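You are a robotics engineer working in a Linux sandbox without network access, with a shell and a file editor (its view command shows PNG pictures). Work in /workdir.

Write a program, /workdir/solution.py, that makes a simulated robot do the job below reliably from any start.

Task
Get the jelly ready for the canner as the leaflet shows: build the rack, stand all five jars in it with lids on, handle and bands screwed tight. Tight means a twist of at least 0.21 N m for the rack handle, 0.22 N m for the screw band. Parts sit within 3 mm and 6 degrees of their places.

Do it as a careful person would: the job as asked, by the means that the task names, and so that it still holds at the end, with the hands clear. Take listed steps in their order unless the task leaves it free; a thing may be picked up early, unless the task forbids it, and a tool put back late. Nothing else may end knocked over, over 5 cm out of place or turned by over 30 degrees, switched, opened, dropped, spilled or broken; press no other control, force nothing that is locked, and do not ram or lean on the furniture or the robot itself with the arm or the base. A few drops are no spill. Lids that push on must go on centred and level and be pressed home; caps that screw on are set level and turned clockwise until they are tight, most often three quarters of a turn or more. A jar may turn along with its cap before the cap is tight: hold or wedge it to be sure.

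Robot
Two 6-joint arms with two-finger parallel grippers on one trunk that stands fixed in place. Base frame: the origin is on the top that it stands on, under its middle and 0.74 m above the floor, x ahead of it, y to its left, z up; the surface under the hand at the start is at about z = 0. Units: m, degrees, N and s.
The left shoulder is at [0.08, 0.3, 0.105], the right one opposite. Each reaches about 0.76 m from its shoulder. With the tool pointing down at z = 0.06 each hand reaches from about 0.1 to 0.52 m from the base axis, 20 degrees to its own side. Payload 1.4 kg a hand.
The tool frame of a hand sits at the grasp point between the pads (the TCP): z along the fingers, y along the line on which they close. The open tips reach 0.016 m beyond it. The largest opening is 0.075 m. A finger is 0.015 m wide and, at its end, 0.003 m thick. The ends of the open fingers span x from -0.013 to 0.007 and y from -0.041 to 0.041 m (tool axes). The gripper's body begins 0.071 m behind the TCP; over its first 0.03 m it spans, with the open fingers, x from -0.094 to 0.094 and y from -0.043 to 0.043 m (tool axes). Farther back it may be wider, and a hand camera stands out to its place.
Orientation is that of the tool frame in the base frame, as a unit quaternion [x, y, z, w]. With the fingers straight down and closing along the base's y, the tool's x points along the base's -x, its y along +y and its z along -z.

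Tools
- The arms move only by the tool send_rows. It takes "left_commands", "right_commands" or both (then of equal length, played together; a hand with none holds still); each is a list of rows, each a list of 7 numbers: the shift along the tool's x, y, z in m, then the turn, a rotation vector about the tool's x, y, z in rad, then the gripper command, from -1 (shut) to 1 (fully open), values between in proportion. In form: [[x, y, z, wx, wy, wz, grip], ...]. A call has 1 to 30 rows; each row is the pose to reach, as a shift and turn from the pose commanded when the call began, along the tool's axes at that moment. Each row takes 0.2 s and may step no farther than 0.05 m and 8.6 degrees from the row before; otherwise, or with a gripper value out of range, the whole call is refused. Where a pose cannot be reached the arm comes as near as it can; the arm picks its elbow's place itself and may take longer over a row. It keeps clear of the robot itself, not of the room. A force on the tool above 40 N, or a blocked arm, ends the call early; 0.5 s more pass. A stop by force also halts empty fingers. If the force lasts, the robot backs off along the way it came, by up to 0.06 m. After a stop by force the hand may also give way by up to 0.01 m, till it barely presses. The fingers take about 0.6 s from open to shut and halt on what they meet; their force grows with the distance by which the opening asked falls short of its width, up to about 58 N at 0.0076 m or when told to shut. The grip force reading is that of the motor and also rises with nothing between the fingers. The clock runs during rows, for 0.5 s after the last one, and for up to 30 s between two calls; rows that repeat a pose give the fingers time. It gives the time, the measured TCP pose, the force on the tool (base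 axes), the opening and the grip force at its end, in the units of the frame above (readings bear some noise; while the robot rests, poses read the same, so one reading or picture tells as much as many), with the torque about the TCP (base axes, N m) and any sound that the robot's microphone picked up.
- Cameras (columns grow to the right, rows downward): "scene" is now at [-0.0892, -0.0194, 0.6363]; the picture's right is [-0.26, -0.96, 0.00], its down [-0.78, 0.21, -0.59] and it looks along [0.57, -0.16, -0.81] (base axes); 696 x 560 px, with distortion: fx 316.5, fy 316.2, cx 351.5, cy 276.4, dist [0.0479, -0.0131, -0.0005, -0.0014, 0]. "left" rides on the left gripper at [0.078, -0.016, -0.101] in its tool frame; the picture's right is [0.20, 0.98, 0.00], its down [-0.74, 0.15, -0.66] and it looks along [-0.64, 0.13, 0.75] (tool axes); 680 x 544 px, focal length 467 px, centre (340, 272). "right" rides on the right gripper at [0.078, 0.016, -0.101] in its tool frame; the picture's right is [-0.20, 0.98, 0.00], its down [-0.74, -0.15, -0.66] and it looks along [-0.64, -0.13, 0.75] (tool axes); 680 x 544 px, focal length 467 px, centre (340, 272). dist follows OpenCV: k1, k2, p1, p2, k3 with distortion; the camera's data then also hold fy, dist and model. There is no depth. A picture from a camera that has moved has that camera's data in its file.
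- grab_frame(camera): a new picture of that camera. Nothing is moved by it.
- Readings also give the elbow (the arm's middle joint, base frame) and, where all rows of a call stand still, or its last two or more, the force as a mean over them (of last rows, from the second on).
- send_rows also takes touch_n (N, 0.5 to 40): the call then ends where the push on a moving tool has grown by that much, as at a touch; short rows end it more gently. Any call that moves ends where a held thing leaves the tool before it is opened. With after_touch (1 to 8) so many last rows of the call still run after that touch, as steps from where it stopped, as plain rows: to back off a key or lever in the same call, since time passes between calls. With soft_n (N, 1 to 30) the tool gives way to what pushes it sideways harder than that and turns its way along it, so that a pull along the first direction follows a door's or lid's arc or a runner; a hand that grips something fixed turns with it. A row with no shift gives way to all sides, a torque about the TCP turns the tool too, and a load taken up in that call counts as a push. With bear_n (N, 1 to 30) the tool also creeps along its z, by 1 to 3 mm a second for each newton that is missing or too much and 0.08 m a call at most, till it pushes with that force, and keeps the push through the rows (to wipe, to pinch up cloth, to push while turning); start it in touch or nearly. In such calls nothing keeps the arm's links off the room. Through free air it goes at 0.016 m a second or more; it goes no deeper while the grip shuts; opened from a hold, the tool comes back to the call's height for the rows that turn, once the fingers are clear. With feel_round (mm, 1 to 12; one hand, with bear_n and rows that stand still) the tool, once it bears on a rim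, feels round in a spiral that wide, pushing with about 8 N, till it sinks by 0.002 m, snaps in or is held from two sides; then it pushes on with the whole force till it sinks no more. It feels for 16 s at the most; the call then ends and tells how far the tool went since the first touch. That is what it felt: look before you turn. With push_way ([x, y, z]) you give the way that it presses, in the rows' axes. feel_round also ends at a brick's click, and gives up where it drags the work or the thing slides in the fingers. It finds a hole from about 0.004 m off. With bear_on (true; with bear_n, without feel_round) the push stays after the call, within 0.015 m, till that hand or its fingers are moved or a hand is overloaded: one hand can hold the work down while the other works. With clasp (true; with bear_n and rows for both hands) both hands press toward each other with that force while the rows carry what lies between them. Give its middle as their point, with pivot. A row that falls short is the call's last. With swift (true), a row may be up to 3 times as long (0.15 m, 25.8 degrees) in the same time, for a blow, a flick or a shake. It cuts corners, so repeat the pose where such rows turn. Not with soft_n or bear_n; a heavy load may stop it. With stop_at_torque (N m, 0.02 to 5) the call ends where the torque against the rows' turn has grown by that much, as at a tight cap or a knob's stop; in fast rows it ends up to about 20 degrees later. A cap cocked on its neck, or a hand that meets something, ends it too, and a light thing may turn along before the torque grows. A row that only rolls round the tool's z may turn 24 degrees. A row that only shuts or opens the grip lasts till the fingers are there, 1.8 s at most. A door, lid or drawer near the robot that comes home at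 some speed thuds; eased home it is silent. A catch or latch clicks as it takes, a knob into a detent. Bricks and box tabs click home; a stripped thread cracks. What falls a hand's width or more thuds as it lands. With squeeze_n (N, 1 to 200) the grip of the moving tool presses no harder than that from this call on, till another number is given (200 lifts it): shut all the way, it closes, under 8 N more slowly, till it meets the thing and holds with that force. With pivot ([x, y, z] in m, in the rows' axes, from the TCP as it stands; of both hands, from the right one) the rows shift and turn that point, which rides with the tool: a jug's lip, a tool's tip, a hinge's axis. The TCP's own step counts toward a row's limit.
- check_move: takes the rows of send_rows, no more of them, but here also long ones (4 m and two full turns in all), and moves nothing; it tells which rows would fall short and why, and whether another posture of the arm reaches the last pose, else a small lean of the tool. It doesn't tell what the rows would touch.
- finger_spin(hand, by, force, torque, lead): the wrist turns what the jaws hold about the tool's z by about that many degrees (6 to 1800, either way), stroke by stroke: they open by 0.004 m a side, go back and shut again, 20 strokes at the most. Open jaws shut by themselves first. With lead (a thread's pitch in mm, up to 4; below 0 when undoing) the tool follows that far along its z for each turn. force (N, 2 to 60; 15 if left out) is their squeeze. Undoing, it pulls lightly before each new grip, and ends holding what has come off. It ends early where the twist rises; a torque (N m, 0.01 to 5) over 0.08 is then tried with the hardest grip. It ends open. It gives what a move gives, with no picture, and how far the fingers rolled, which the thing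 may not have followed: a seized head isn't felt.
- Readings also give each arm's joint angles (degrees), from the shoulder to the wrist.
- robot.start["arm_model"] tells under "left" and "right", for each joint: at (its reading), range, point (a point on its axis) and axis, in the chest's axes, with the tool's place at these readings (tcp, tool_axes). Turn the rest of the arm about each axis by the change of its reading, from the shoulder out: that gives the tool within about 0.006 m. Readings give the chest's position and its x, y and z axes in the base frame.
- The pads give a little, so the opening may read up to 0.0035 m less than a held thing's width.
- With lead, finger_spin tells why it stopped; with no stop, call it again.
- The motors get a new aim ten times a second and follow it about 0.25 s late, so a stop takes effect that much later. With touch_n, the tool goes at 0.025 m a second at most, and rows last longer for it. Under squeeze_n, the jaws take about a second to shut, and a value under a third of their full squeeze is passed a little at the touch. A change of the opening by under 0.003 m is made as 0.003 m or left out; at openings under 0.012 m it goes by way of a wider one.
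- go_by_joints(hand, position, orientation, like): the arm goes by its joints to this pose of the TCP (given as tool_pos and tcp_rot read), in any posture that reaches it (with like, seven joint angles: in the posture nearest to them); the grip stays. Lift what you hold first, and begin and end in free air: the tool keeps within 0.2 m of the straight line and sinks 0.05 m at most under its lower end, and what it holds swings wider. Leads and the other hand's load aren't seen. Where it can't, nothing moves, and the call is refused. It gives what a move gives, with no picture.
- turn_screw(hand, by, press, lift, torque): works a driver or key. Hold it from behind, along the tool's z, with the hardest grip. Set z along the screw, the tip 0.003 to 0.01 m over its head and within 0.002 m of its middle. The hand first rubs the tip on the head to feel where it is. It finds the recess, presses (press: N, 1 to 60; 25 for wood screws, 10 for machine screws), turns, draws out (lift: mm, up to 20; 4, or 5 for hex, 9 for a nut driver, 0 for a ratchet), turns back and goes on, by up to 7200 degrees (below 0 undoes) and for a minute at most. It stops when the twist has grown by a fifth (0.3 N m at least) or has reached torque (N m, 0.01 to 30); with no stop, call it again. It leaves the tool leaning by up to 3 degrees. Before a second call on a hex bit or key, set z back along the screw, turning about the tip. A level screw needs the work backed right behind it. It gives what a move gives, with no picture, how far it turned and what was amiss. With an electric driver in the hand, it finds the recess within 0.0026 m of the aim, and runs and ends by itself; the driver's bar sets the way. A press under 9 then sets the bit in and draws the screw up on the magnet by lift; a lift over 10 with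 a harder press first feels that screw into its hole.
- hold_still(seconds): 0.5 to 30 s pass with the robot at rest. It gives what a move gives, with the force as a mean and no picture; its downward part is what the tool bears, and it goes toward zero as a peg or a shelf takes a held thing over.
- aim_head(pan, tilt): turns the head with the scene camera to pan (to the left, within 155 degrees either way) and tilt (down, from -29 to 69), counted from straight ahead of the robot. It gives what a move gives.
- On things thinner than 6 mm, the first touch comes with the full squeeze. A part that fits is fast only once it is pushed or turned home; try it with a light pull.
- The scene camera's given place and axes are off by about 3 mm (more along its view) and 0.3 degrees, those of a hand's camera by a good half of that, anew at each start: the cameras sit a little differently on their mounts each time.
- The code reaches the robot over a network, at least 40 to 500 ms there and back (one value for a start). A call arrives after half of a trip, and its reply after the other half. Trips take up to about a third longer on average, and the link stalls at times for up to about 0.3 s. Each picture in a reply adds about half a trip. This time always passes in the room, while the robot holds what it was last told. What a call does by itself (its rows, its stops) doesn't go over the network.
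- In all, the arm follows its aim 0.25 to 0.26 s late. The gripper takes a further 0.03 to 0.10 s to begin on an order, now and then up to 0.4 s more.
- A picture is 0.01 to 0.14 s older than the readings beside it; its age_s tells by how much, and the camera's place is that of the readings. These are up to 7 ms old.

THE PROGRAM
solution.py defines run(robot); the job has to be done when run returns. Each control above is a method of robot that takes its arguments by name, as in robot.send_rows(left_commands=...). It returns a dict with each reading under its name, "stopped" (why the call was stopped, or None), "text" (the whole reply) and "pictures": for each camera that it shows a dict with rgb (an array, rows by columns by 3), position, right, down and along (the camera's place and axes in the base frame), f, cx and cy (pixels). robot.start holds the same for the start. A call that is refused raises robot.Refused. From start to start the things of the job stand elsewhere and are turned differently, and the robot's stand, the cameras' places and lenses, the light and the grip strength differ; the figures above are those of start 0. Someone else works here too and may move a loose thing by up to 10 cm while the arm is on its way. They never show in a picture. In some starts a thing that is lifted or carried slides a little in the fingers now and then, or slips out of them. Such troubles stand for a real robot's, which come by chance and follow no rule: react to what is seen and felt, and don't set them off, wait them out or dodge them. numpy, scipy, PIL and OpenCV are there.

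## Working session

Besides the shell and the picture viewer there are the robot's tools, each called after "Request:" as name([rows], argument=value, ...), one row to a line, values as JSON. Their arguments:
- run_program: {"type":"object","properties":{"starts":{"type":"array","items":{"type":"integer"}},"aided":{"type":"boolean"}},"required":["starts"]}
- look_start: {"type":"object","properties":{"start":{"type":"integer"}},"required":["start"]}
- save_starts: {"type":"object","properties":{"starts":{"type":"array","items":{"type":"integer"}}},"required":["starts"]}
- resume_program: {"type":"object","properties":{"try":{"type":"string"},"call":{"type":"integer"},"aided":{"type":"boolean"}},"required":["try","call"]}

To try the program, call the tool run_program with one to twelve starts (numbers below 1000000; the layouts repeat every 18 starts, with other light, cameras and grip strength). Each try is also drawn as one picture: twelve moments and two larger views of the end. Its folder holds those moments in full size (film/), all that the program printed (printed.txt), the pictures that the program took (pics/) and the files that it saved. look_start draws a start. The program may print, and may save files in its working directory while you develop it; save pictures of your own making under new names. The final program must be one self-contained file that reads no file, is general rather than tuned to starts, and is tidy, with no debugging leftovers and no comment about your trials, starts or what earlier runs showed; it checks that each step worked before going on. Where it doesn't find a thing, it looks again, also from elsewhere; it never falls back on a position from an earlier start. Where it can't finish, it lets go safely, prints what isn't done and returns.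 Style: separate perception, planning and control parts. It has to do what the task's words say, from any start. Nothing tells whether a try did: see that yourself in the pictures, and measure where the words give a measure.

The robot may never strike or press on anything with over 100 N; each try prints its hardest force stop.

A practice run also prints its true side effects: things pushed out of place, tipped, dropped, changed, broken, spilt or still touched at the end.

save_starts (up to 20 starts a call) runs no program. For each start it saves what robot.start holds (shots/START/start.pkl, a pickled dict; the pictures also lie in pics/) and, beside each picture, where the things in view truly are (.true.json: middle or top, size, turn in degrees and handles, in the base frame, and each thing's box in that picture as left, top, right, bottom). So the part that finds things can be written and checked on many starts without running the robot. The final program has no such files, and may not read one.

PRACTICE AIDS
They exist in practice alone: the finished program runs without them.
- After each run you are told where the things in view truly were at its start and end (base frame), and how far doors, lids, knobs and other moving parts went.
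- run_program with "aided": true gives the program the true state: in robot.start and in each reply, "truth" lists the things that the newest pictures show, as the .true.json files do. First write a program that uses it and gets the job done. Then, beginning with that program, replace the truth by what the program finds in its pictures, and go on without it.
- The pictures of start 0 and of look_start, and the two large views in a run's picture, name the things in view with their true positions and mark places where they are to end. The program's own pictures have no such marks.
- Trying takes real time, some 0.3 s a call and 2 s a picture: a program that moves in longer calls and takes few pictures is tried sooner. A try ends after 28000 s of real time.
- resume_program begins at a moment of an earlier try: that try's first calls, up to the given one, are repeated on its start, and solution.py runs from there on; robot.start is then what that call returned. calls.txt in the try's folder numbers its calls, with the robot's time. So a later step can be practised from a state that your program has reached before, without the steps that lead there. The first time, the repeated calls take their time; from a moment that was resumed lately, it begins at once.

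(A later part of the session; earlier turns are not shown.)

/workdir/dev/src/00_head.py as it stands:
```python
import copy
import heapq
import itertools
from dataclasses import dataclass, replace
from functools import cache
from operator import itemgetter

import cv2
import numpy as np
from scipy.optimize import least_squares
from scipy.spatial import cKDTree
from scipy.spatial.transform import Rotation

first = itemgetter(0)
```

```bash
        start, jar = twister.tool, twister.tool @ twister.cargo.frame
        idle = np.array([hand.twist_about(jar) for hand in (twister, holder)])
        for angle in np.linspace(0, TWIST, 12)[1:]:
            twister.pass_through([turned(start, jar, -angle)], push=0 * UP)
            felt = np.abs([hand.twist_about(jar) for hand in (twister, holder)] - idle)
            note('wring', deg=np.degrees(angle), felt=felt, idle=idle)  #dev
            if felt.min() > BAND_TWIST:
                twister.press(0)
                return True
        twister.press(0)
        twister.open(twister.grip.width + TURNING_PLAY)
        twister.move(start)
        twister.shut(HARDEST_GRIP)
    return False


E
cat > dev/src/50_job.py <<'E'
# ---------------------------------------------------------------------------
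# The job
# ---------------------------------------------------------------------------

ATTEMPTS = 6
RUN_DOWN = np.radians(700)    # more than a band takes from the top of its thread to the lid


class Job:
    def __init__(self, robot):
        self.link, self.world = Link(robot), World()
        self.hands = {side: Hand(self.link, side, self.world) for side in SIDES}
        self.head_home = self.head = tuple(robot.start['head pan, tilt'])

    @property
    def planner(self):
        return Planner(self.world, {side: hand.model for side, hand in self.hands.items()})

    def use(self, side):
        """One hand, with the other out of its way."""
        self.hands[opposite(side)].park()
        return self.hands[side]

    # Looking about

    def head_view(self, pan=0, tilt=0):
        aim = self.head_home[0] + pan, min(self.head_home[1] + tilt, 68)
        if aim != self.head:
            self.head = aim
            self.link.call('aim_head', pan=aim[0], tilt=aim[1])
        view = View(self.link.picture('scene'))
        hide_robot(view, self.hands.values())
        return view

    def head_views(self):
        yield from (self.head_view(*aim) for aim in ((0, 0), (30, 8), (-30, 8), (0, -15)))

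    def hand_views(self, side, tools, room):
        for tool in tools:
            if self.hands[side].mover.crowding(tool, room)[0] < 2:
                self.use(side).go(tool, room)
                yield self.hands[side].look()

    def all_views(self):
        """Views of the table, the likeliest to show something new first."""
        for hand in self.hands.values():
            hand.park()
        heads = self.head_views()
        yield next(heads)
        for side in SIDES:
            yield from self.hand_views(side, list(lookouts(side))[:1], Room(self.world.columns()))
        for side in SIDES:
            self.hands[side].park()
        yield from heads
        for side in SIDES:
            yield from self.hand_views(side, list(lookouts(side))[1:], Room(self.world.columns()))

    def search(self, kinds):
        """Looks about till no part of these kinds is missing."""
        views = self.all_views()
        while any(map(self.world.missing, kinds)):
            if (view := next(views, None)) is None:
                self.world.ghosts.clear()
                break
            self.world.update(view)
            note('survey', world=self.world)  #dev

    # Getting ready

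    def clear_view(self):
        """Lifts the hands and swings the arms aside."""
        for swing in (0, 1):
            for hand in self.hands.values():
                q = solve_joints(hand.side, parked(hand.side)) * (swing, 1, 1, 1, 1, 1)
                hand.drive([hand.q, q], 5 + 9 * swing)

    def find_table(self):
        for view in self.head_views():
            if self.world.find_furniture(view):
                self.world.update(view)
                note('survey', world=self.world)  #dev
                return True
        raise Setback("the rack plate, the mats or the leaflet don't show")

    def calibrate(self):
        """Finds out, by looking at the plate in several postures, where the hands and their cameras truly are."""
        middle, sightings, mounts = self.world.rack[:3, 3], [], {}
        room = Room([(outline, radius + 0.015, height + 0.025) for outline, radius, height in self.world.columns()])
        for side, hand in self.hands.items():
            views, count = [], len(sightings)
            for view in self.hand_views(side, plate_lookouts(hand.model, middle), room):
                views.append(view)
                if sighting := sight_plate(view, middle):
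                    read = solve_joints(side, view.told @ inverse(camera_mount(side)))
                    sightings.append(dict(side=side, read=read, ways=hand.ways.copy(), plate=sighting[0]))
            hand.go(parked(side), room)
            mounts[side] = find_mount(side, views) if len(sightings) > count + 3 else None
            if mounts[side] is None:
                self.find_table()
                raise Setback(f"the {side} hand's camera doesn't show the plate and the fingers well enough")
        models, plate, errors = calibrate(sightings, mounts)
        note('calibrated', errors=errors * 1e3, moved=(plate[:2, 3] - middle[:2]) * 1e3, truth=('plate', plate))  #dev
        if errors.max() > 0.004:
            self.find_table()
            raise Setback('the sightings of the plate disagree')
        for side, hand in self.hands.items():
            hand.model = models[side]
        self.world.rack = plate @ RACK_ON_PLATE
        return True

    # The steps of the leaflet

    def install(self, kind):
        """Gets one more part of a kind into the rack. Returns its place."""
        world = self.world
        for _ in range(5):
            world.update(self.head_view())
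            self.search([kind])
            if (hop := self.planner.next_hop(kind, world.open_places(kind))) is None:
                world.doubt(kind)
                raise Setback(f'no {kind.name} is within reach')
            note('HOP', kind.name, hop=hop)  #dev
            hand, hop.part.frame = self.use(hop.side), hop.frame
            hand.take(hop.part, hop.grip, hop.tool)
            hand.move(lifted(hop.part.frame, hand.tool), 0.012)
            if hop.spot.place is None:
                hand.set_down(hop.spot)
            else:
                hand.put_in(hop.spot.place, self.planner.seat_room(kind, hop.spot.place))
                self.check_seat(hand, kind, hop.spot.place)
                return hop.spot.place
        raise Setback(f'the {kind.name} gets no nearer to its place')

    def check_seat(self, hand, kind, place):
        """Looks how a part sits in the rack."""
        view = hand.look()
        off = measure_seated(view, self.world, kind, place)
        note('SEATED', kind.name, place=place, off=off, truth=(kind, self.world.rack @ self.world.placed[kind, place]), truth2=(JAR if kind in (LID, BAND) else 'plate', self.world.rack @ self.world.placed[kind, place]))  #dev

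    def strokes(self, kind, place, **options):
        part = Part(kind, self.world.rack @ self.world.placed[kind, place])
        if (turning := self.planner.turning(kind, place, part.frame)) is None:
            raise Setback(f'no room to turn the {kind.name}')
        side, tool, angle = turning
        note('TURNING', side, deg=np.degrees(angle), q=np.degrees(solve_joints(side, tool)))  #dev
        return self.use(side), self.hands[side].strokes(part, place, tool, angle, **options)

    def tighten_handle(self):
        """Screws the handle down till it stops a stroke, and the next one at once."""
        hand, strokes = self.strokes(HANDLE, 0, step=0.075, stop_at_torque=HANDLE_TWIST)
        total, stopped = 0, False
        for made, whole in strokes:
            if stopped and not whole and made < 0.35:
                break
            total, stopped = total + made, not whole
            if total > 14 * np.pi:
                raise Setback("the handle doesn't get tight")
        hand.retreat(0.025)
        self.world.tight.add((HANDLE, 0))
        note('HANDLE TIGHT', total=np.degrees(total))  #dev
        self.check_seat(hand, DIVIDER, 0)
        return True

    def run_down(self, place):
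        """Screws a band down as far as it goes before the jar turns along."""
        hand, strokes = self.strokes(BAND, place)
        for total in itertools.accumulate(made for made, _ in strokes):
            if total > RUN_DOWN:
                return hand.retreat(0.025)

    def lift_jar(self, place):
        """Takes a jar out of its ring by its band. Returns the hand and where the other one is to meet it."""
        jar = Part(SEALED_JAR, self.world.rack @ self.world.placed[JAR, place])
        room = self.planner.seat_room(JAR, place)
        for side, tool in self.planner.lifts(place)[:4]:
            if meeting := self.planner.meeting(side, inverse(tool) @ jar.frame, room):
                break
        else:
            raise Setback('the hands find no place to meet')
        note('LIFT', side, q=np.degrees(solve_joints(side, tool)), meet=meeting[0])  #dev
        hand = self.use(side)
        hand.take(jar, SEALED_JAR.grips[0], tool, (0.03,))
        start = hand.tool
        hand.move(backed(start, 0, 0.011), 0.006)
        if not jar_follows(hand.look(), jar.frame, hand.tool @ hand.cargo.frame):
            hand.move(start, 0.006)
            hand.let_go()
            raise Setback("the band hasn't caught its thread")
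        self.world.lift(place)
        hand.move(backed(start, 0, JAR.entry - JAR.seat + HOVER), 0.008)
        return hand, meeting

    def tighten_band(self, place):
        """Runs a band down, then tightens it while the other hand holds the jar, and stands the jar back."""
        self.run_down(place)
        twister, (tool, hold) = self.lift_jar(place)
        holder = self.hands[opposite(twister.side)]
        twister.go(tool)
        twister.see_cargo()
        jar = Part(SEALED_JAR, twister.tool @ twister.cargo.frame)
        holder.opening = GLASS_GRIP.opening
        holder.go(backed(jar.frame @ hold, APPROACH), self.room_beside(twister))
        for back in (APPROACH / 2, 0):
            if (seen := locate_carried(holder.look(), twister, jar.frame)) is not None:
                jar.frame = seen
            if back:
                holder.move(backed(jar.frame @ hold, back))
        holder.close_on(jar, GLASS_GRIP, jar.frame @ hold, GLASS_GRIP.squeeze)
        if tight := wring(twister, holder):
            self.world.tight.add((BAND, place))
        self.withdraw(holder)
        twister.put_in(place, self.planner.seat_room(JAR, place))
        if not tight:
            raise Setback("the band doesn't get tight")
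        self.check_seat(twister, JAR, place)
        return True

    def room_beside(self, hand):
        return Room(self.world.columns(), hand.mover.body(hand.tool, hand.q))

    def withdraw(self, hand):
        """Takes an empty hand away from whatever it is at, and parks it."""
        if travel(hand.tool, parked(hand.side)) > 0.08:
            if hand.opening < hand.width:
                hand.press(0)
                hand.open(min(hand.width + 0.02, FULL_OPENING))
            hand.retreat(APPROACH)
            hand.go(parked(hand.side), self.room_beside(self.hands[opposite(hand.side)]))

    # Setbacks

    def recover(self):
        """Sets down what a hand still holds and gets both arms out of the way."""
        for hand in sorted(self.hands.values(), key=lambda hand: hand.cargo is not None):
            if hand.cargo and not hand.holds(hand.grip):
                hand.cargo, hand.load = None, 0.0
            elif hand.cargo and hand.cargo.kind is SEALED_JAR:
                hand.put_in(self.world.lifted, self.planner.seat_room(JAR, self.world.lifted))
            elif hand.cargo:
                if (spot := self.planner.nearest_rest(hand.side, hand.cargo, hand.grip)) is None:
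                    raise Setback(f'no room to set the {hand.cargo.kind.name} down')
                hand.set_down(spot)
            self.withdraw(hand)

    def persist(self, step, *arguments):
        """Tries a step till it works. Returns what it does, or None."""
        for attempt in range(ATTEMPTS):
            try:
                if attempt and self.world.rack is not None:
                    self.recover()
                return step(*arguments)
            except Setback as setback:
                print(f'Setback: {setback}.')
                note('SETBACK', str(setback), trace=True)  #dev
        return None

    def work(self):
        self.clear_view()
        if not (self.persist(self.find_table) and self.persist(self.calibrate)):
            return
        self.persist(self.search, KINDS)
        for kind in KINDS:
            while self.world.open_places(kind):
                if (place := self.persist(self.install, kind)) is None:
                    break
                if kind is HANDLE:
                    self.persist(self.tighten_handle)
                if kind is BAND:
                    self.persist(self.tighten_band, place)

    def finish(self):
        """Lets go, clears the hands and says what is left undone."""
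        if self.world.rack is not None:
            self.persist(self.recover)
        undone = self.world.undone()
        print('Not done: ' + '; '.join(undone) + '.' if undone else 'The rack is built and all five jars are sealed.')


def run(robot):
    job = Job(robot)
    watch(job)  #dev
    try:
        job.work()
    except Setback as setback:
        print(f'Setback: {setback}.')
    job.finish()
E
python3 - <<'E'
exec(open('/workdir/tmp/sub.py').read())
sub('10_kin.py','def unit(v):','''def opposite(side):
    return SIDES[side == 'left']


def unit(v):''')
sub('31_plan.py',"        other = SIDES[side == 'left']\n","        other = opposite(side)\n")
sub('31_plan.py','''    if kind in (HANDLE, BAND):
        poses += [backed(turned(tool, frame, -angle), 0, 0.002) for angle in (0.4, 0.8, 1.2)[:2 + (kind is HANDLE)]]
''','''    if kind is HANDLE:
        poses += [backed(turned(tool, frame, -FIRST_TURN * part), 0, 0.005) for part in (0.35, 0.7, 1.05)]
''')
sub('31_plan.py','BAND_TILT, TWIST = np.radians([9, 33])','BAND_TILT, TWIST, FIRST_TURN = np.radians([9, 33, 70])')
sub('40_arm.py','''    def turn(self, frame, angle, start=None, **options):''','''    def turn(self, frame, angle, start=None, step=0.13, **options):''')
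sub('40_arm.py','int(abs(angle) / 0.13)','int(abs(angle) / step)')
sub('23_parts.py','''    kind: Kind
    frame: np.ndarray

''','''    kind: Kind
    frame: np.ndarray
    sure: bool = False    # seen from close by, or set down by a hand

''')
sub('23_parts.py','PLATE = Turned(','''GLASS = Turned(JAR_BODY + [(0, 47.7)], JAR_RIMS, JAR_WALLS)
PLATE = Turned(''')
sub('22_hand.py','def find_mount(side, pictures):','def find_mount(side, views):')
sub('22_hand.py','''    view = View(pictures[0], mount)
    view.tensor = np.median([View(picture).slopes() for picture in pictures], 0)
''','''    view = copy.copy(views[0])
    view.frame, view.hidden = mount, np.zeros_like(view.hidden)
    view.tensor = np.median([other.slopes() for other in views], 0)
''')
sub('00_head.py','import heapq','import copy\nimport heapq')
sub('25_world.py','''        self.tight = set()
''','''        self.tight = set()
        self.lifted = None    # the place whose sealed jar is out of the rack
''')
between('25_world.py','    def seat(','    def racked(','''    def seat(self, kind, place):
        """Where a part belongs, in the rack's frame. Lids and bands belong on their jar, wherever that stands."""
        if kind in (LID, BAND):
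            spot = self.placed[JAR, place][:3, 3]
        else:
            spot = apply(self.placed[DIVIDER, 0], RINGS[place]) if kind.count > 1 else np.zeros(3)
        return pose(place=spot * (1, 1, 0) + kind.seat * UP)

    def open_places(self, kind):
        """The places that lack a part of this kind and are ready for it."""
        below = KINDS[KINDS.index(kind) - 1]
        ready = {SPACER: [0], JAR: range(5) if (HANDLE, 0) in self.tight else []}.get(
            kind, [place for placed, place in self.placed if placed is below])
        return [place for place in ready if (kind, place) not in self.placed and place != self.lifted]

    def wanted(self, kind):
        return kind.count - sum(placed is kind for placed, _ in self.placed)

    def missing(self, kind):
        return self.wanted(kind) > sum(part.kind is kind for part in self.loose)

    def undone(self):
        parts = [f'{self.wanted(kind)} of {kind.count} {kind.name}s not in the rack' for kind in KINDS if self.wanted(kind)]
        return (parts + [f'a {kind.name} not tight' for kind, place in self.placed
                         if kind in (HANDLE, BAND) and (kind, place) not in self.tight]
                + ['a jar not back in its ring'] * (self.lifted is not None))

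    def take(self, part):
        if part in self.loose:
            self.loose.remove(part)
            if part.kind is LID and all(distance(part.middle, puck) > 0.03 for puck in self.pucks):
                self.pucks.append(part.frame[:3, 3])

    def lift(self, place):
        self.lifted = place

    def put(self, kind, place):
        if kind is SEALED_JAR:
            self.lifted = None
        for each in (JAR, LID, BAND) if kind is SEALED_JAR else (kind,):
            self.placed[each, place] = self.seat(each, place)

    def lose(self, part):
        """Notes that a part is not where it seemed to be."""
        if part in self.loose:
            self.loose.remove(part)
            self.ghosts.append(part)

    def doubt(self, kind):
        """Forgets the loose parts of a kind, so that they are looked for anew."""
        self.loose = [part for part in self.loose if part.kind is not kind]

''')
between('25_world.py','    def racked(','    def inside_mat(','''    def racked(self, skip=None):
        """The parts in the rack, but for a jar that is out of it and those in the place to be skipped."""
        return [Part(kind, self.rack @ frame) for (kind, place), frame in self.placed.items()
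                if kind.count == 1 or place not in (skip, self.lifted)]

''')
sub('25_world.py','def columns(self, without=None, skip=()):','def columns(self, without=None, skip=None):')
sub('25_world.py','''        return columns + [c for part in self.loose + self.racked(skip) if part is not without for c in part.columns()]''','''        parts = [part for part in self.loose + self.racked(skip) if without not in (part, part.kind)]
        return columns + [column for part in parts for column in part.columns()]''')
between('31_plan.py','    def seat_room(','    def free_points(','''    def seat_room(self, kind, place):
        """The room without what belongs in this place."""
        return Room(self.world.columns(skip=place) if kind.count > 1 else self.world.columns(without=kind))

''')
sub('31_plan.py','''            room = self.seat_room(kind, place, parts[0] if len(parts) == 1 else None)
            self.merge(onward, spot, self.holds(kind, spot, room), 0)
''','''            self.merge(onward, spot, self.holds(kind, spot, self.seat_room(kind, place)), 0)
''')
between('25_world.py','    def update(self','    def update_kind(','''    def update(self, view):
        """Checks the loose parts against a picture and adds missing ones."""
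        overview, zone = Overview(view), self.open_zone()
        for part in self.racked():
            view.hide(hull_points(part.kind, part.frame), 2)
        for kind in (JAR, BAND, HANDLE, DIVIDER, LID, SPACER):
            if kind is DIVIDER:
                view.hide(apply(self.rack, ring(20)[0] * PLATE_RADIUS + PLATE_TOP * UP), 1)
                view.hide(apply(self.leaflet, LEAFLET_CORNERS + np.outer((0.04, 0.008, -0.008, -0.04), (0, 1, 0))), 1)
            if self.wanted(kind):
                self.update_kind(overview, zone, kind, self.wanted(kind))
            for part in self.loose:
                if part.kind is kind:
                    view.hide(hull_points(kind, part.frame), 2)

''')
sub('25_world.py','''        kept = [part for part in known if any(''','''        kept = [part for part in known if part.sure or any(''')
sub('25_world.py','''        return len(kept) == wanted
''','')
between('26_close.py','def hide_nearer(','def resting_poses(','''def hide_part(view, part):
    """Masks a part, unless it is mostly air."""
    for radius, low, high in part.kind.hull if part.kind is not DIVIDER else part.kind.hull[1:]:
        view.hide(apply(part.frame, np.vstack([ring(20)[0] * radius + z * UP for z in (low, high)])))


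def hide_nearer(view, parts, point):
    for part in parts:
        if distance(part.middle, view.eye) < distance(point, view.eye) - 0.02:
            hide_part(view, part)


''')
between('26_close.py','def locate_rack(',None,'''def locate_rack(view, world):
    """The rack's pose by the holes in its plate, else by the outlines of its parts, or None."""
    if sighting := sight_plate(view, world.rack[:3, 3]):
        rack = view.frame @ sighting[0] @ RACK_ON_PLATE
        rack = rack @ pose(rot(UP * 0.4 * np.pi * np.round(bearing((inverse(rack) @ world.rack)[:3, 0]) / (0.4 * np.pi))))
        note('plate', n=sighting[1], moved=gap(world.rack, rack))  #dev
    else:
        parts = [(part.kind.shape, inverse(world.rack) @ part.frame) for part in world.racked()]
        rack, fit = fit_outline(view, Group([(PLATE, pose())] + parts), [world.rack], STANDING, 0.008)
        note('rack', fit=fit, moved=gap(world.rack, rack))  #dev
        if fit < 0.7 * GOOD_FIT:
            return None
    world.rack = levelled(rack, 0)
    return rack


def locate_racked(view, world, shape, frame, place):
    """The pose of something that stands about there in a place of the rack, or None."""
    hide_nearer(view, world.racked(place), frame[:3, 3])
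    found, fit = fit_outline(view, shape, [frame], STANDING, 0.007)
    note('racked', fit=fit, moved=gap(frame, found))  #dev
    return found if fit > GOOD_FIT else None


def locate_seat(view, world, kind, place):
    """The pose that a part is to take in the rack, as this picture shows it, or None."""
    if kind not in (LID, BAND):
        rack = locate_rack(view, world)
        return None if rack is None else rack @ world.seat(kind, place)
    jar = locate_racked(view, world, JAR.shape if kind is LID else LIDDED_JAR, world.rack @ world.placed[JAR, place], place)
    return None if jar is None else jar @ pose(place=(kind.seat - JAR.seat) * UP)


def measure_seated(view, world, kind, place):
    """How far a part in the rack is off its place, as a shift and a turn, or None. Notes how it stands."""
    under = locate_rack(view, world)
    if kind in (LID, BAND):
        under = locate_racked(view, world, GLASS, world.rack @ world.placed[JAR, place], place)
        under = None if under is None else under @ inverse(world.placed[JAR, place])
    if under is None:
        return None
    shape = SEALED_JAR.shape if kind is JAR and (BAND, place) in world.placed else kind.shape
    if (found := locate_racked(view, world, shape, under @ world.placed[kind, place], place)) is None:
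        return None
    found = inverse(under) @ found
    off = gap(world.seat(kind, place), found)
    world.placed[kind, place] = levelled(found, kind.seat)
    return off


def jar_follows(view, stood, carried):
    """Whether the glass shows where a lifted band would have it, rather than where it stood."""
    fits = [fit_outline(view, GLASS, [frame], STANDING * (1, 1, 0.4, 1, 1, 1), 0.003)[1] for frame in (stood, carried)]
    note('follows', fits=np.array(fits))  #dev
    return fits[1] > fits[0] - 0.05


def locate_carried(view, carrier, frame):
    """The pose of the sealed jar that another hand holds about there, or None."""
    for finger in finger_slices(carrier.width):
        view.hide(apply(carrier.tool, finger[:3].reshape(-1, 3)), 6)
    found, fit = fit_outline(view, SEALED_JAR.shape, [frame], (0.004, 0.004, 0.004, 0.02, 0.02, 0.02), 0.012)
    note('carried', fit=fit, moved=gap(frame, found))  #dev
    return found if fit > GOOD_FIT else None


''')
E
cat > dev/watch.py <<'E'

# ---- development only ----
import pickle, time, traceback
np.set_printoptions(precision=2, suppress=True, linewidth=220)
TRUE_NAMES = {'jar': 'jelly'}
class Watch:
    log = []; truth = []; t = 0; ncall = 0; npic = 0; job = None; lines = []; t0 = time.time(); marks = []
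def _fmt(k, v):
    if k in ('truth', 'truth2'):
        kind, F = v; name = kind if isinstance(kind, str) else TRUE_NAMES.get(kind.name, kind.name)
        c = F[:3, 3] if isinstance(kind, str) else Part(kind, F).middle
        ts = sorted([t for t in Watch.truth if name in t['name']], key=lambda t: distance(t['centre'], c))[:1]
        return ''.join('T[%s %+.0f,%+.0f z%.0f y%d t%d]' % (name[:3], *((np.array(t['centre']) - c)[:2] * 1e3), 1e3 * t['foot_top_z'][0], t['yaw'], t['tilt']) for t in ts)
    if k == 'hop':
        held = inverse(v.tool) @ v.frame
        return '%s grip%d lean%.0f from %s to %s %s cost %.1f q%s' % (v.side, v.part.kind.grips.index(v.grip), np.degrees(np.arctan2(-held[0, 2], -held[2, 2])), _fmt('', v.frame), v.spot.place, _fmt('', v.spot.frame), v.cost, np.degrees(solve_joints(v.side, v.tool)).round().astype(int))
    if k == 'world':
        return ' '.join('%s%s(%.0f,%.0f)' % (p.kind.name[0], '' if p.upright else '_', *p.middle[:2] * 1e3) for p in v.loose)
    if k == 'trace': return ' < '.join('%s:%d' % (f.name, f.lineno) for f in traceback.extract_tb(__import__('sys').exc_info()[2])[::-1])
    if isinstance(v, np.ndarray) and v.shape == (4, 4): return '(%.0f,%.0f,%.1f t%.0f)' % (*v[:3, 3] * 1e3, np.degrees(np.arccos(np.clip(v[2, 2], -1, 1))))
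    if isinstance(v, np.ndarray) and v.shape == (6,) and k in ('moved', 'miss', 'off'): return '%s=(%.1f %.1f %.1f|%.1f %.1f %.1f)' % (k, *v[:3] * 1e3, *np.degrees(v[3:]))
    if isinstance(v, np.ndarray): return '%s=[%s]' % (k, ' '.join(('%.1f' if np.abs(v).max() > 2 else '%.2f') % x for x in v.ravel()))
    return '%s=%.2f' % (k, v) if isinstance(v, float) else '%s=%s' % (k, v)
def note(*words, **kw):
    line = '%5.0f #%d p%d ' % (Watch.t, Watch.ncall, Watch.npic) + ' '.join(words) + ' ' + ' '.join(_fmt(k, v) for k, v in kw.items())
    Watch.lines.append(line)
    if Watch.job:
        with open('notes.txt', 'a') as f: f.write(line + '\n')
def dump_world(w):
    P = lambda p: (p.kind.name, p.frame.copy(), p.sure)
    return dict(mats=w.mats, leaflet=w.leaflet, rack=w.rack, cloth=w.cloth, pucks=list(w.pucks), loose=[P(p) for p in w.loose], ghosts=[P(p) for p in w.ghosts],
                placed={(k.name, p): f for (k, p), f in w.placed.items()}, tight={(k.name, p) for k, p in w.tight}, lifted=w.lifted)
class Spy:
    def __init__(s, robot): s._r = robot; s.start = robot.start; s.Refused = robot.Refused
    def __getattr__(s, name):
        f = getattr(s._r, name)
        def g(**kw):
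            r = f(**kw); Watch.ncall += 1; Watch.t = r.get('t', Watch.t)
            if r.get('truth') is not None: Watch.truth = r['truth']
            if r.get('sound'): note('SOUND', str(r['sound']))
            if r.get('pictures'):
                Watch.npic += 1; job = Watch.job
                Watch.log.append(dict(npic=Watch.npic, ncall=Watch.ncall, t=Watch.t, truth=r.get('truth'), pic={c: {k: v for k, v in p.items() if k != 'rgb'} for c, p in r['pictures'].items()}, world=dump_world(job.world),
                    state={side: dict(tool=h.tool, q=h.q, cam=h.tool @ h.model.mount, width=h.width, values=h.model.values, cargo=h.cargo and (h.cargo.kind.name, h.cargo.frame.copy(), h.cargo.kind is SEALED_JAR)) for side, h in job.hands.items()}))
                if Watch.npic % 20 == 0: pickle.dump(Watch.log, open('log.pkl', 'wb'))
            return r
        return g
def watch(job):
    Watch.job = job; job.link.robot = Spy(job.link.robot)
_run = run
def run(robot):
    try: _run(robot)
    finally:
        pickle.dump(Watch.log, open('log.pkl', 'wb')); print('t=%.0f calls=%d pics=%d real=%.0f' % (Watch.t, Watch.ncall, Watch.npic, time.time() - Watch.t0))
E
cat > dev/build.sh <<'E'
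#!/bin/bash
# build.sh [final | extra.py]
cd /workdir/dev
if [ "$1" = final ]; then cat src/*.py | grep -v '#dev$' > ../solution.py; else cat src/*.py watch.py $1 > ../solution.py; fi
python3 -m py_compile ../solution.py && python3 -m pyflakes ../solution.py 2>/dev/null | head -20
E
dev/build.sh; python3 -c "import pyflakes" ; python3 -c "
import pickle;d=pickle.load(open(sorted(__import__('glob').glob('/workdir/shots/*/start.pkl'))[0],'rb'));print([k for k in d], d['head pan, tilt'])"; grep -n "sound" dev/*.py | head -3; python3 - <<'E'
import pickle,glob
s=set()
for f in glob.glob('/workdir/runs/0[23]*/log.pkl'):
    for e in pickle.load(open(f,'rb')): s|=set(e)
print(s)
E
```

```text
['stopped', 'text', 't', 'left_tool_pos', 'left_tcp_rot', 'left_wrist_force', 'left_torque', 'left_gripper_width', 'left_grasp_force', 'left_joint angles', 'left_elbow', 'right_tool_pos', 'right_tcp_rot', 'right_wrist_force', 'right_torque', 'right_gripper_width', 'right_grasp_force', 'right_joint angles', 'right_elbow', 'chest position', 'chest axes', 'head pan, tilt', 'pictures', 'arm_model'] [-15.4, 53.7]
dev/t10.py:58:        if push is not None: print('   turn %.0f' % np.degrees(part[-1]), 'got %.1f' % np.degrees(wrap(bearing(a.tool[:3, 1]) - bearing(T[:3, 1]))), gap(about(T, centre, part[-1]), a.tool)[:3] * 1e3, 'F', a.force, 'Tz %.2f' % a.torque[2], a.stopped, R.last.get('sound'))
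dev/t11.py:58:        if push is not None: print('   turn %.0f' % np.degrees(part[-1]), 'got %.1f' % np.degrees(wrap(bearing(a.tool[:3, 1]) - bearing(T[:3, 1]))), gap(about(T, centre, part[-1]), a.tool)[:3] * 1e3, 'F', a.force, 'Tz %.2f' % a.torque[2], a.stopped, R.last.get('sound'))
dev/t12.py:58:        if push is not None: print('   turn %.0f' % np.degrees(part[-1]), 'got %.1f' % np.degrees(wrap(bearing(a.tool[:3, 1]) - bearing(T[:3, 1]))), gap(about(T, centre, part[-1]), a.tool)[:3] * 1e3, 'F', a.force, 'Tz %.2f' % a.torque[2], a.stopped, R.last.get('sound'))
{'chest position', 'left_torque', 'taken', 'right hand out of reach, approached as far as the arm can', 'stops so far', 'stopped in row 4 (right hand)', 'kw', 'right_mean force', "right joints allow a turn about the tool's z of", 'left_joint angles', 'state', 'right_joint angles', 'right_gripper_width', 'stopped in row 5 (right hand)', 'right_grasp_force', 'head pan, tilt', 'right_torque', 'notes', 'pic', 'left_tool_pos', 'left_wrist_force', 'name', 'truth', 'stopped in row 3 (right hand)', 'text', 'right_wrist_force', "left joints allow a turn about the tool's z of", 'tag', 'npic', 'stopped', 'left_elbow', 'right_tool_pos', 'left_mean force', 'stopped in row 6 (right hand)', 'left_gripper_width', 'left_tcp_rot', 'ncall', 't', 'right_elbow', 'right_tcp_rot', 'chest axes', 'left_grasp_force'}Traceback (most recent call last):
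  File "<string>", line 1, in <module>
    import pyflakes
ModuleNotFoundError: No module named 'pyflakes'
```

```bash
cd /workdir; ls; wc -l src/*.py; cat dev/build.sh; cat dev/watch.py 2>/dev/null || cat src/watch.py
```

```text
__pycache__
dev
pics
runs
shots
solution.py
start0
tmp
#!/bin/bash
# build.sh [final | extra.py]
cd /workdir/dev
if [ "$1" = final ]; then cat src/*.py | grep -v '#dev$' > ../solution.py; else cat src/*.py watch.py $1 > ../solution.py; fi
python3 -m py_compile ../solution.py && python3 -m pyflakes ../solution.py 2>/dev/null | head -20

# ---- development only ----
import pickle, time, traceback
np.set_printoptions(precision=2, suppress=True, linewidth=220)
TRUE_NAMES = {'jar': 'jelly'}
class Watch:
    log = []; truth = []; t = 0; ncall = 0; npic = 0; job = None; lines = []; t0 = time.time(); marks = []
def _fmt(k, v):
    if k in ('truth', 'truth2'):
        kind, F = v; name = kind if isinstance(kind, str) else TRUE_NAMES.get(kind.name, kind.name)
        c = F[:3, 3] if isinstance(kind, str) else Part(kind, F).middle
        ts = sorted([t for t in Watch.truth if name in t['name']], key=lambda t: distance(t['centre'], c))[:1]
        return ''.join('T[%s %+.0f,%+.0f z%.0f y%d t%d]' % (name[:3], *((np.array(t['centre']) - c)[:2] * 1e3), 1e3 * t['foot_top_z'][0], t['yaw'], t['tilt']) for t in ts)
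    if k == 'hop':
        held = inverse(v.tool) @ v.frame
        return '%s grip%d lean%.0f from %s to %s %s cost %.1f q%s' % (v.side, v.part.kind.grips.index(v.grip), np.degrees(np.arctan2(-held[0, 2], -held[2, 2])), _fmt('', v.frame), v.spot.place, _fmt('', v.spot.frame), v.cost, np.degrees(solve_joints(v.side, v.tool)).round().astype(int))
    if k == 'world':
        return ' '.join('%s%s(%.0f,%.0f)' % (p.kind.name[0], '' if p.upright else '_', *p.middle[:2] * 1e3) for p in v.loose)
    if k == 'trace': return ' < '.join('%s:%d' % (f.name, f.lineno) for f in traceback.extract_tb(__import__('sys').exc_info()[2])[::-1])
    if isinstance(v, np.ndarray) and v.shape == (4, 4): return '(%.0f,%.0f,%.1f t%.0f)' % (*v[:3, 3] * 1e3, np.degrees(np.arccos(np.clip(v[2, 2], -1, 1))))
    if isinstance(v, np.ndarray) and v.shape == (6,) and k in ('moved', 'miss', 'off'): return '%s=(%.1f %.1f %.1f|%.1f %.1f %.1f)' % (k, *v[:3] * 1e3, *np.degrees(v[3:]))
    if isinstance(v, np.ndarray): return '%s=[%s]' % (k, ' '.join(('%.1f' if np.abs(v).max() > 2 else '%.2f') % x for x in v.ravel()))
    return '%s=%.2f' % (k, v) if isinstance(v, float) else '%s=%s' % (k, v)
def note(*words, **kw):
    line = '%5.0f #%d p%d ' % (Watch.t, Watch.ncall, Watch.npic) + ' '.join(words) + ' ' + ' '.join(_fmt(k, v) for k, v in kw.items())
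    Watch.lines.append(line)
    if Watch.job:
        with open('notes.txt', 'a') as f: f.write(line + '\n')
def dump_world(w):
    P = lambda p: (p.kind.name, p.frame.copy(), p.sure)
    return dict(mats=w.mats, leaflet=w.leaflet, rack=w.rack, cloth=w.cloth, pucks=list(w.pucks), loose=[P(p) for p in w.loose], ghosts=[P(p) for p in w.ghosts],
                placed={(k.name, p): f for (k, p), f in w.placed.items()}, tight={(k.name, p) for k, p in w.tight}, lifted=w.lifted)
class Spy:
    def __init__(s, robot): s._r = robot; s.start = robot.start; s.Refused = robot.Refused
    def __getattr__(s, name):
        f = getattr(s._r, name)
        def g(**kw):
            r = f(**kw); Watch.ncall += 1; Watch.t = r.get('t', Watch.t)
            if r.get('truth') is not None: Watch.truth = r['truth']
            if r.get('sound'): note('SOUND', str(r['sound']))
            if r.get('pictures'):
                Watch.npic += 1; job = Watch.job
                Watch.log.append(dict(npic=Watch.npic, ncall=Watch.ncall, t=Watch.t, truth=r.get('truth'), pic={c: {k: v for k, v in p.items() if k != 'rgb'} for c, p in r['pictures'].items()}, world=dump_world(job.world),
                    state={side: dict(tool=h.tool, q=h.q, cam=h.tool @ h.model.mount, width=h.width, values=h.model.values, cargo=h.cargo and (h.cargo.kind.name, h.cargo.frame.copy(), h.cargo.kind is SEALED_JAR)) for side, h in job.hands.items()}))
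                if Watch.npic % 20 == 0: pickle.dump(Watch.log, open('log.pkl', 'wb'))
            return r
        return g
def watch(job):
    Watch.job = job; job.link.robot = Spy(job.link.robot)
_run = run
def run(robot):
    try: _run(robot)
    finally:
        pickle.dump(Watch.log, open('log.pkl', 'wb')); print('t=%.0f calls=%d pics=%d real=%.0f' % (Watch.t, Watch.ncall, Watch.npic, time.time() - Watch.t0))wc: 'src/*.py': No such file or directory
```

```bash
cd /workdir; cat src/00_head.py src/10_kin.py src/20_view.py
```

```text
cat: src/00_head.py: No such file or directory
cat: src/10_kin.py: No such file or directory
cat: src/20_view.py: No such file or directory
```

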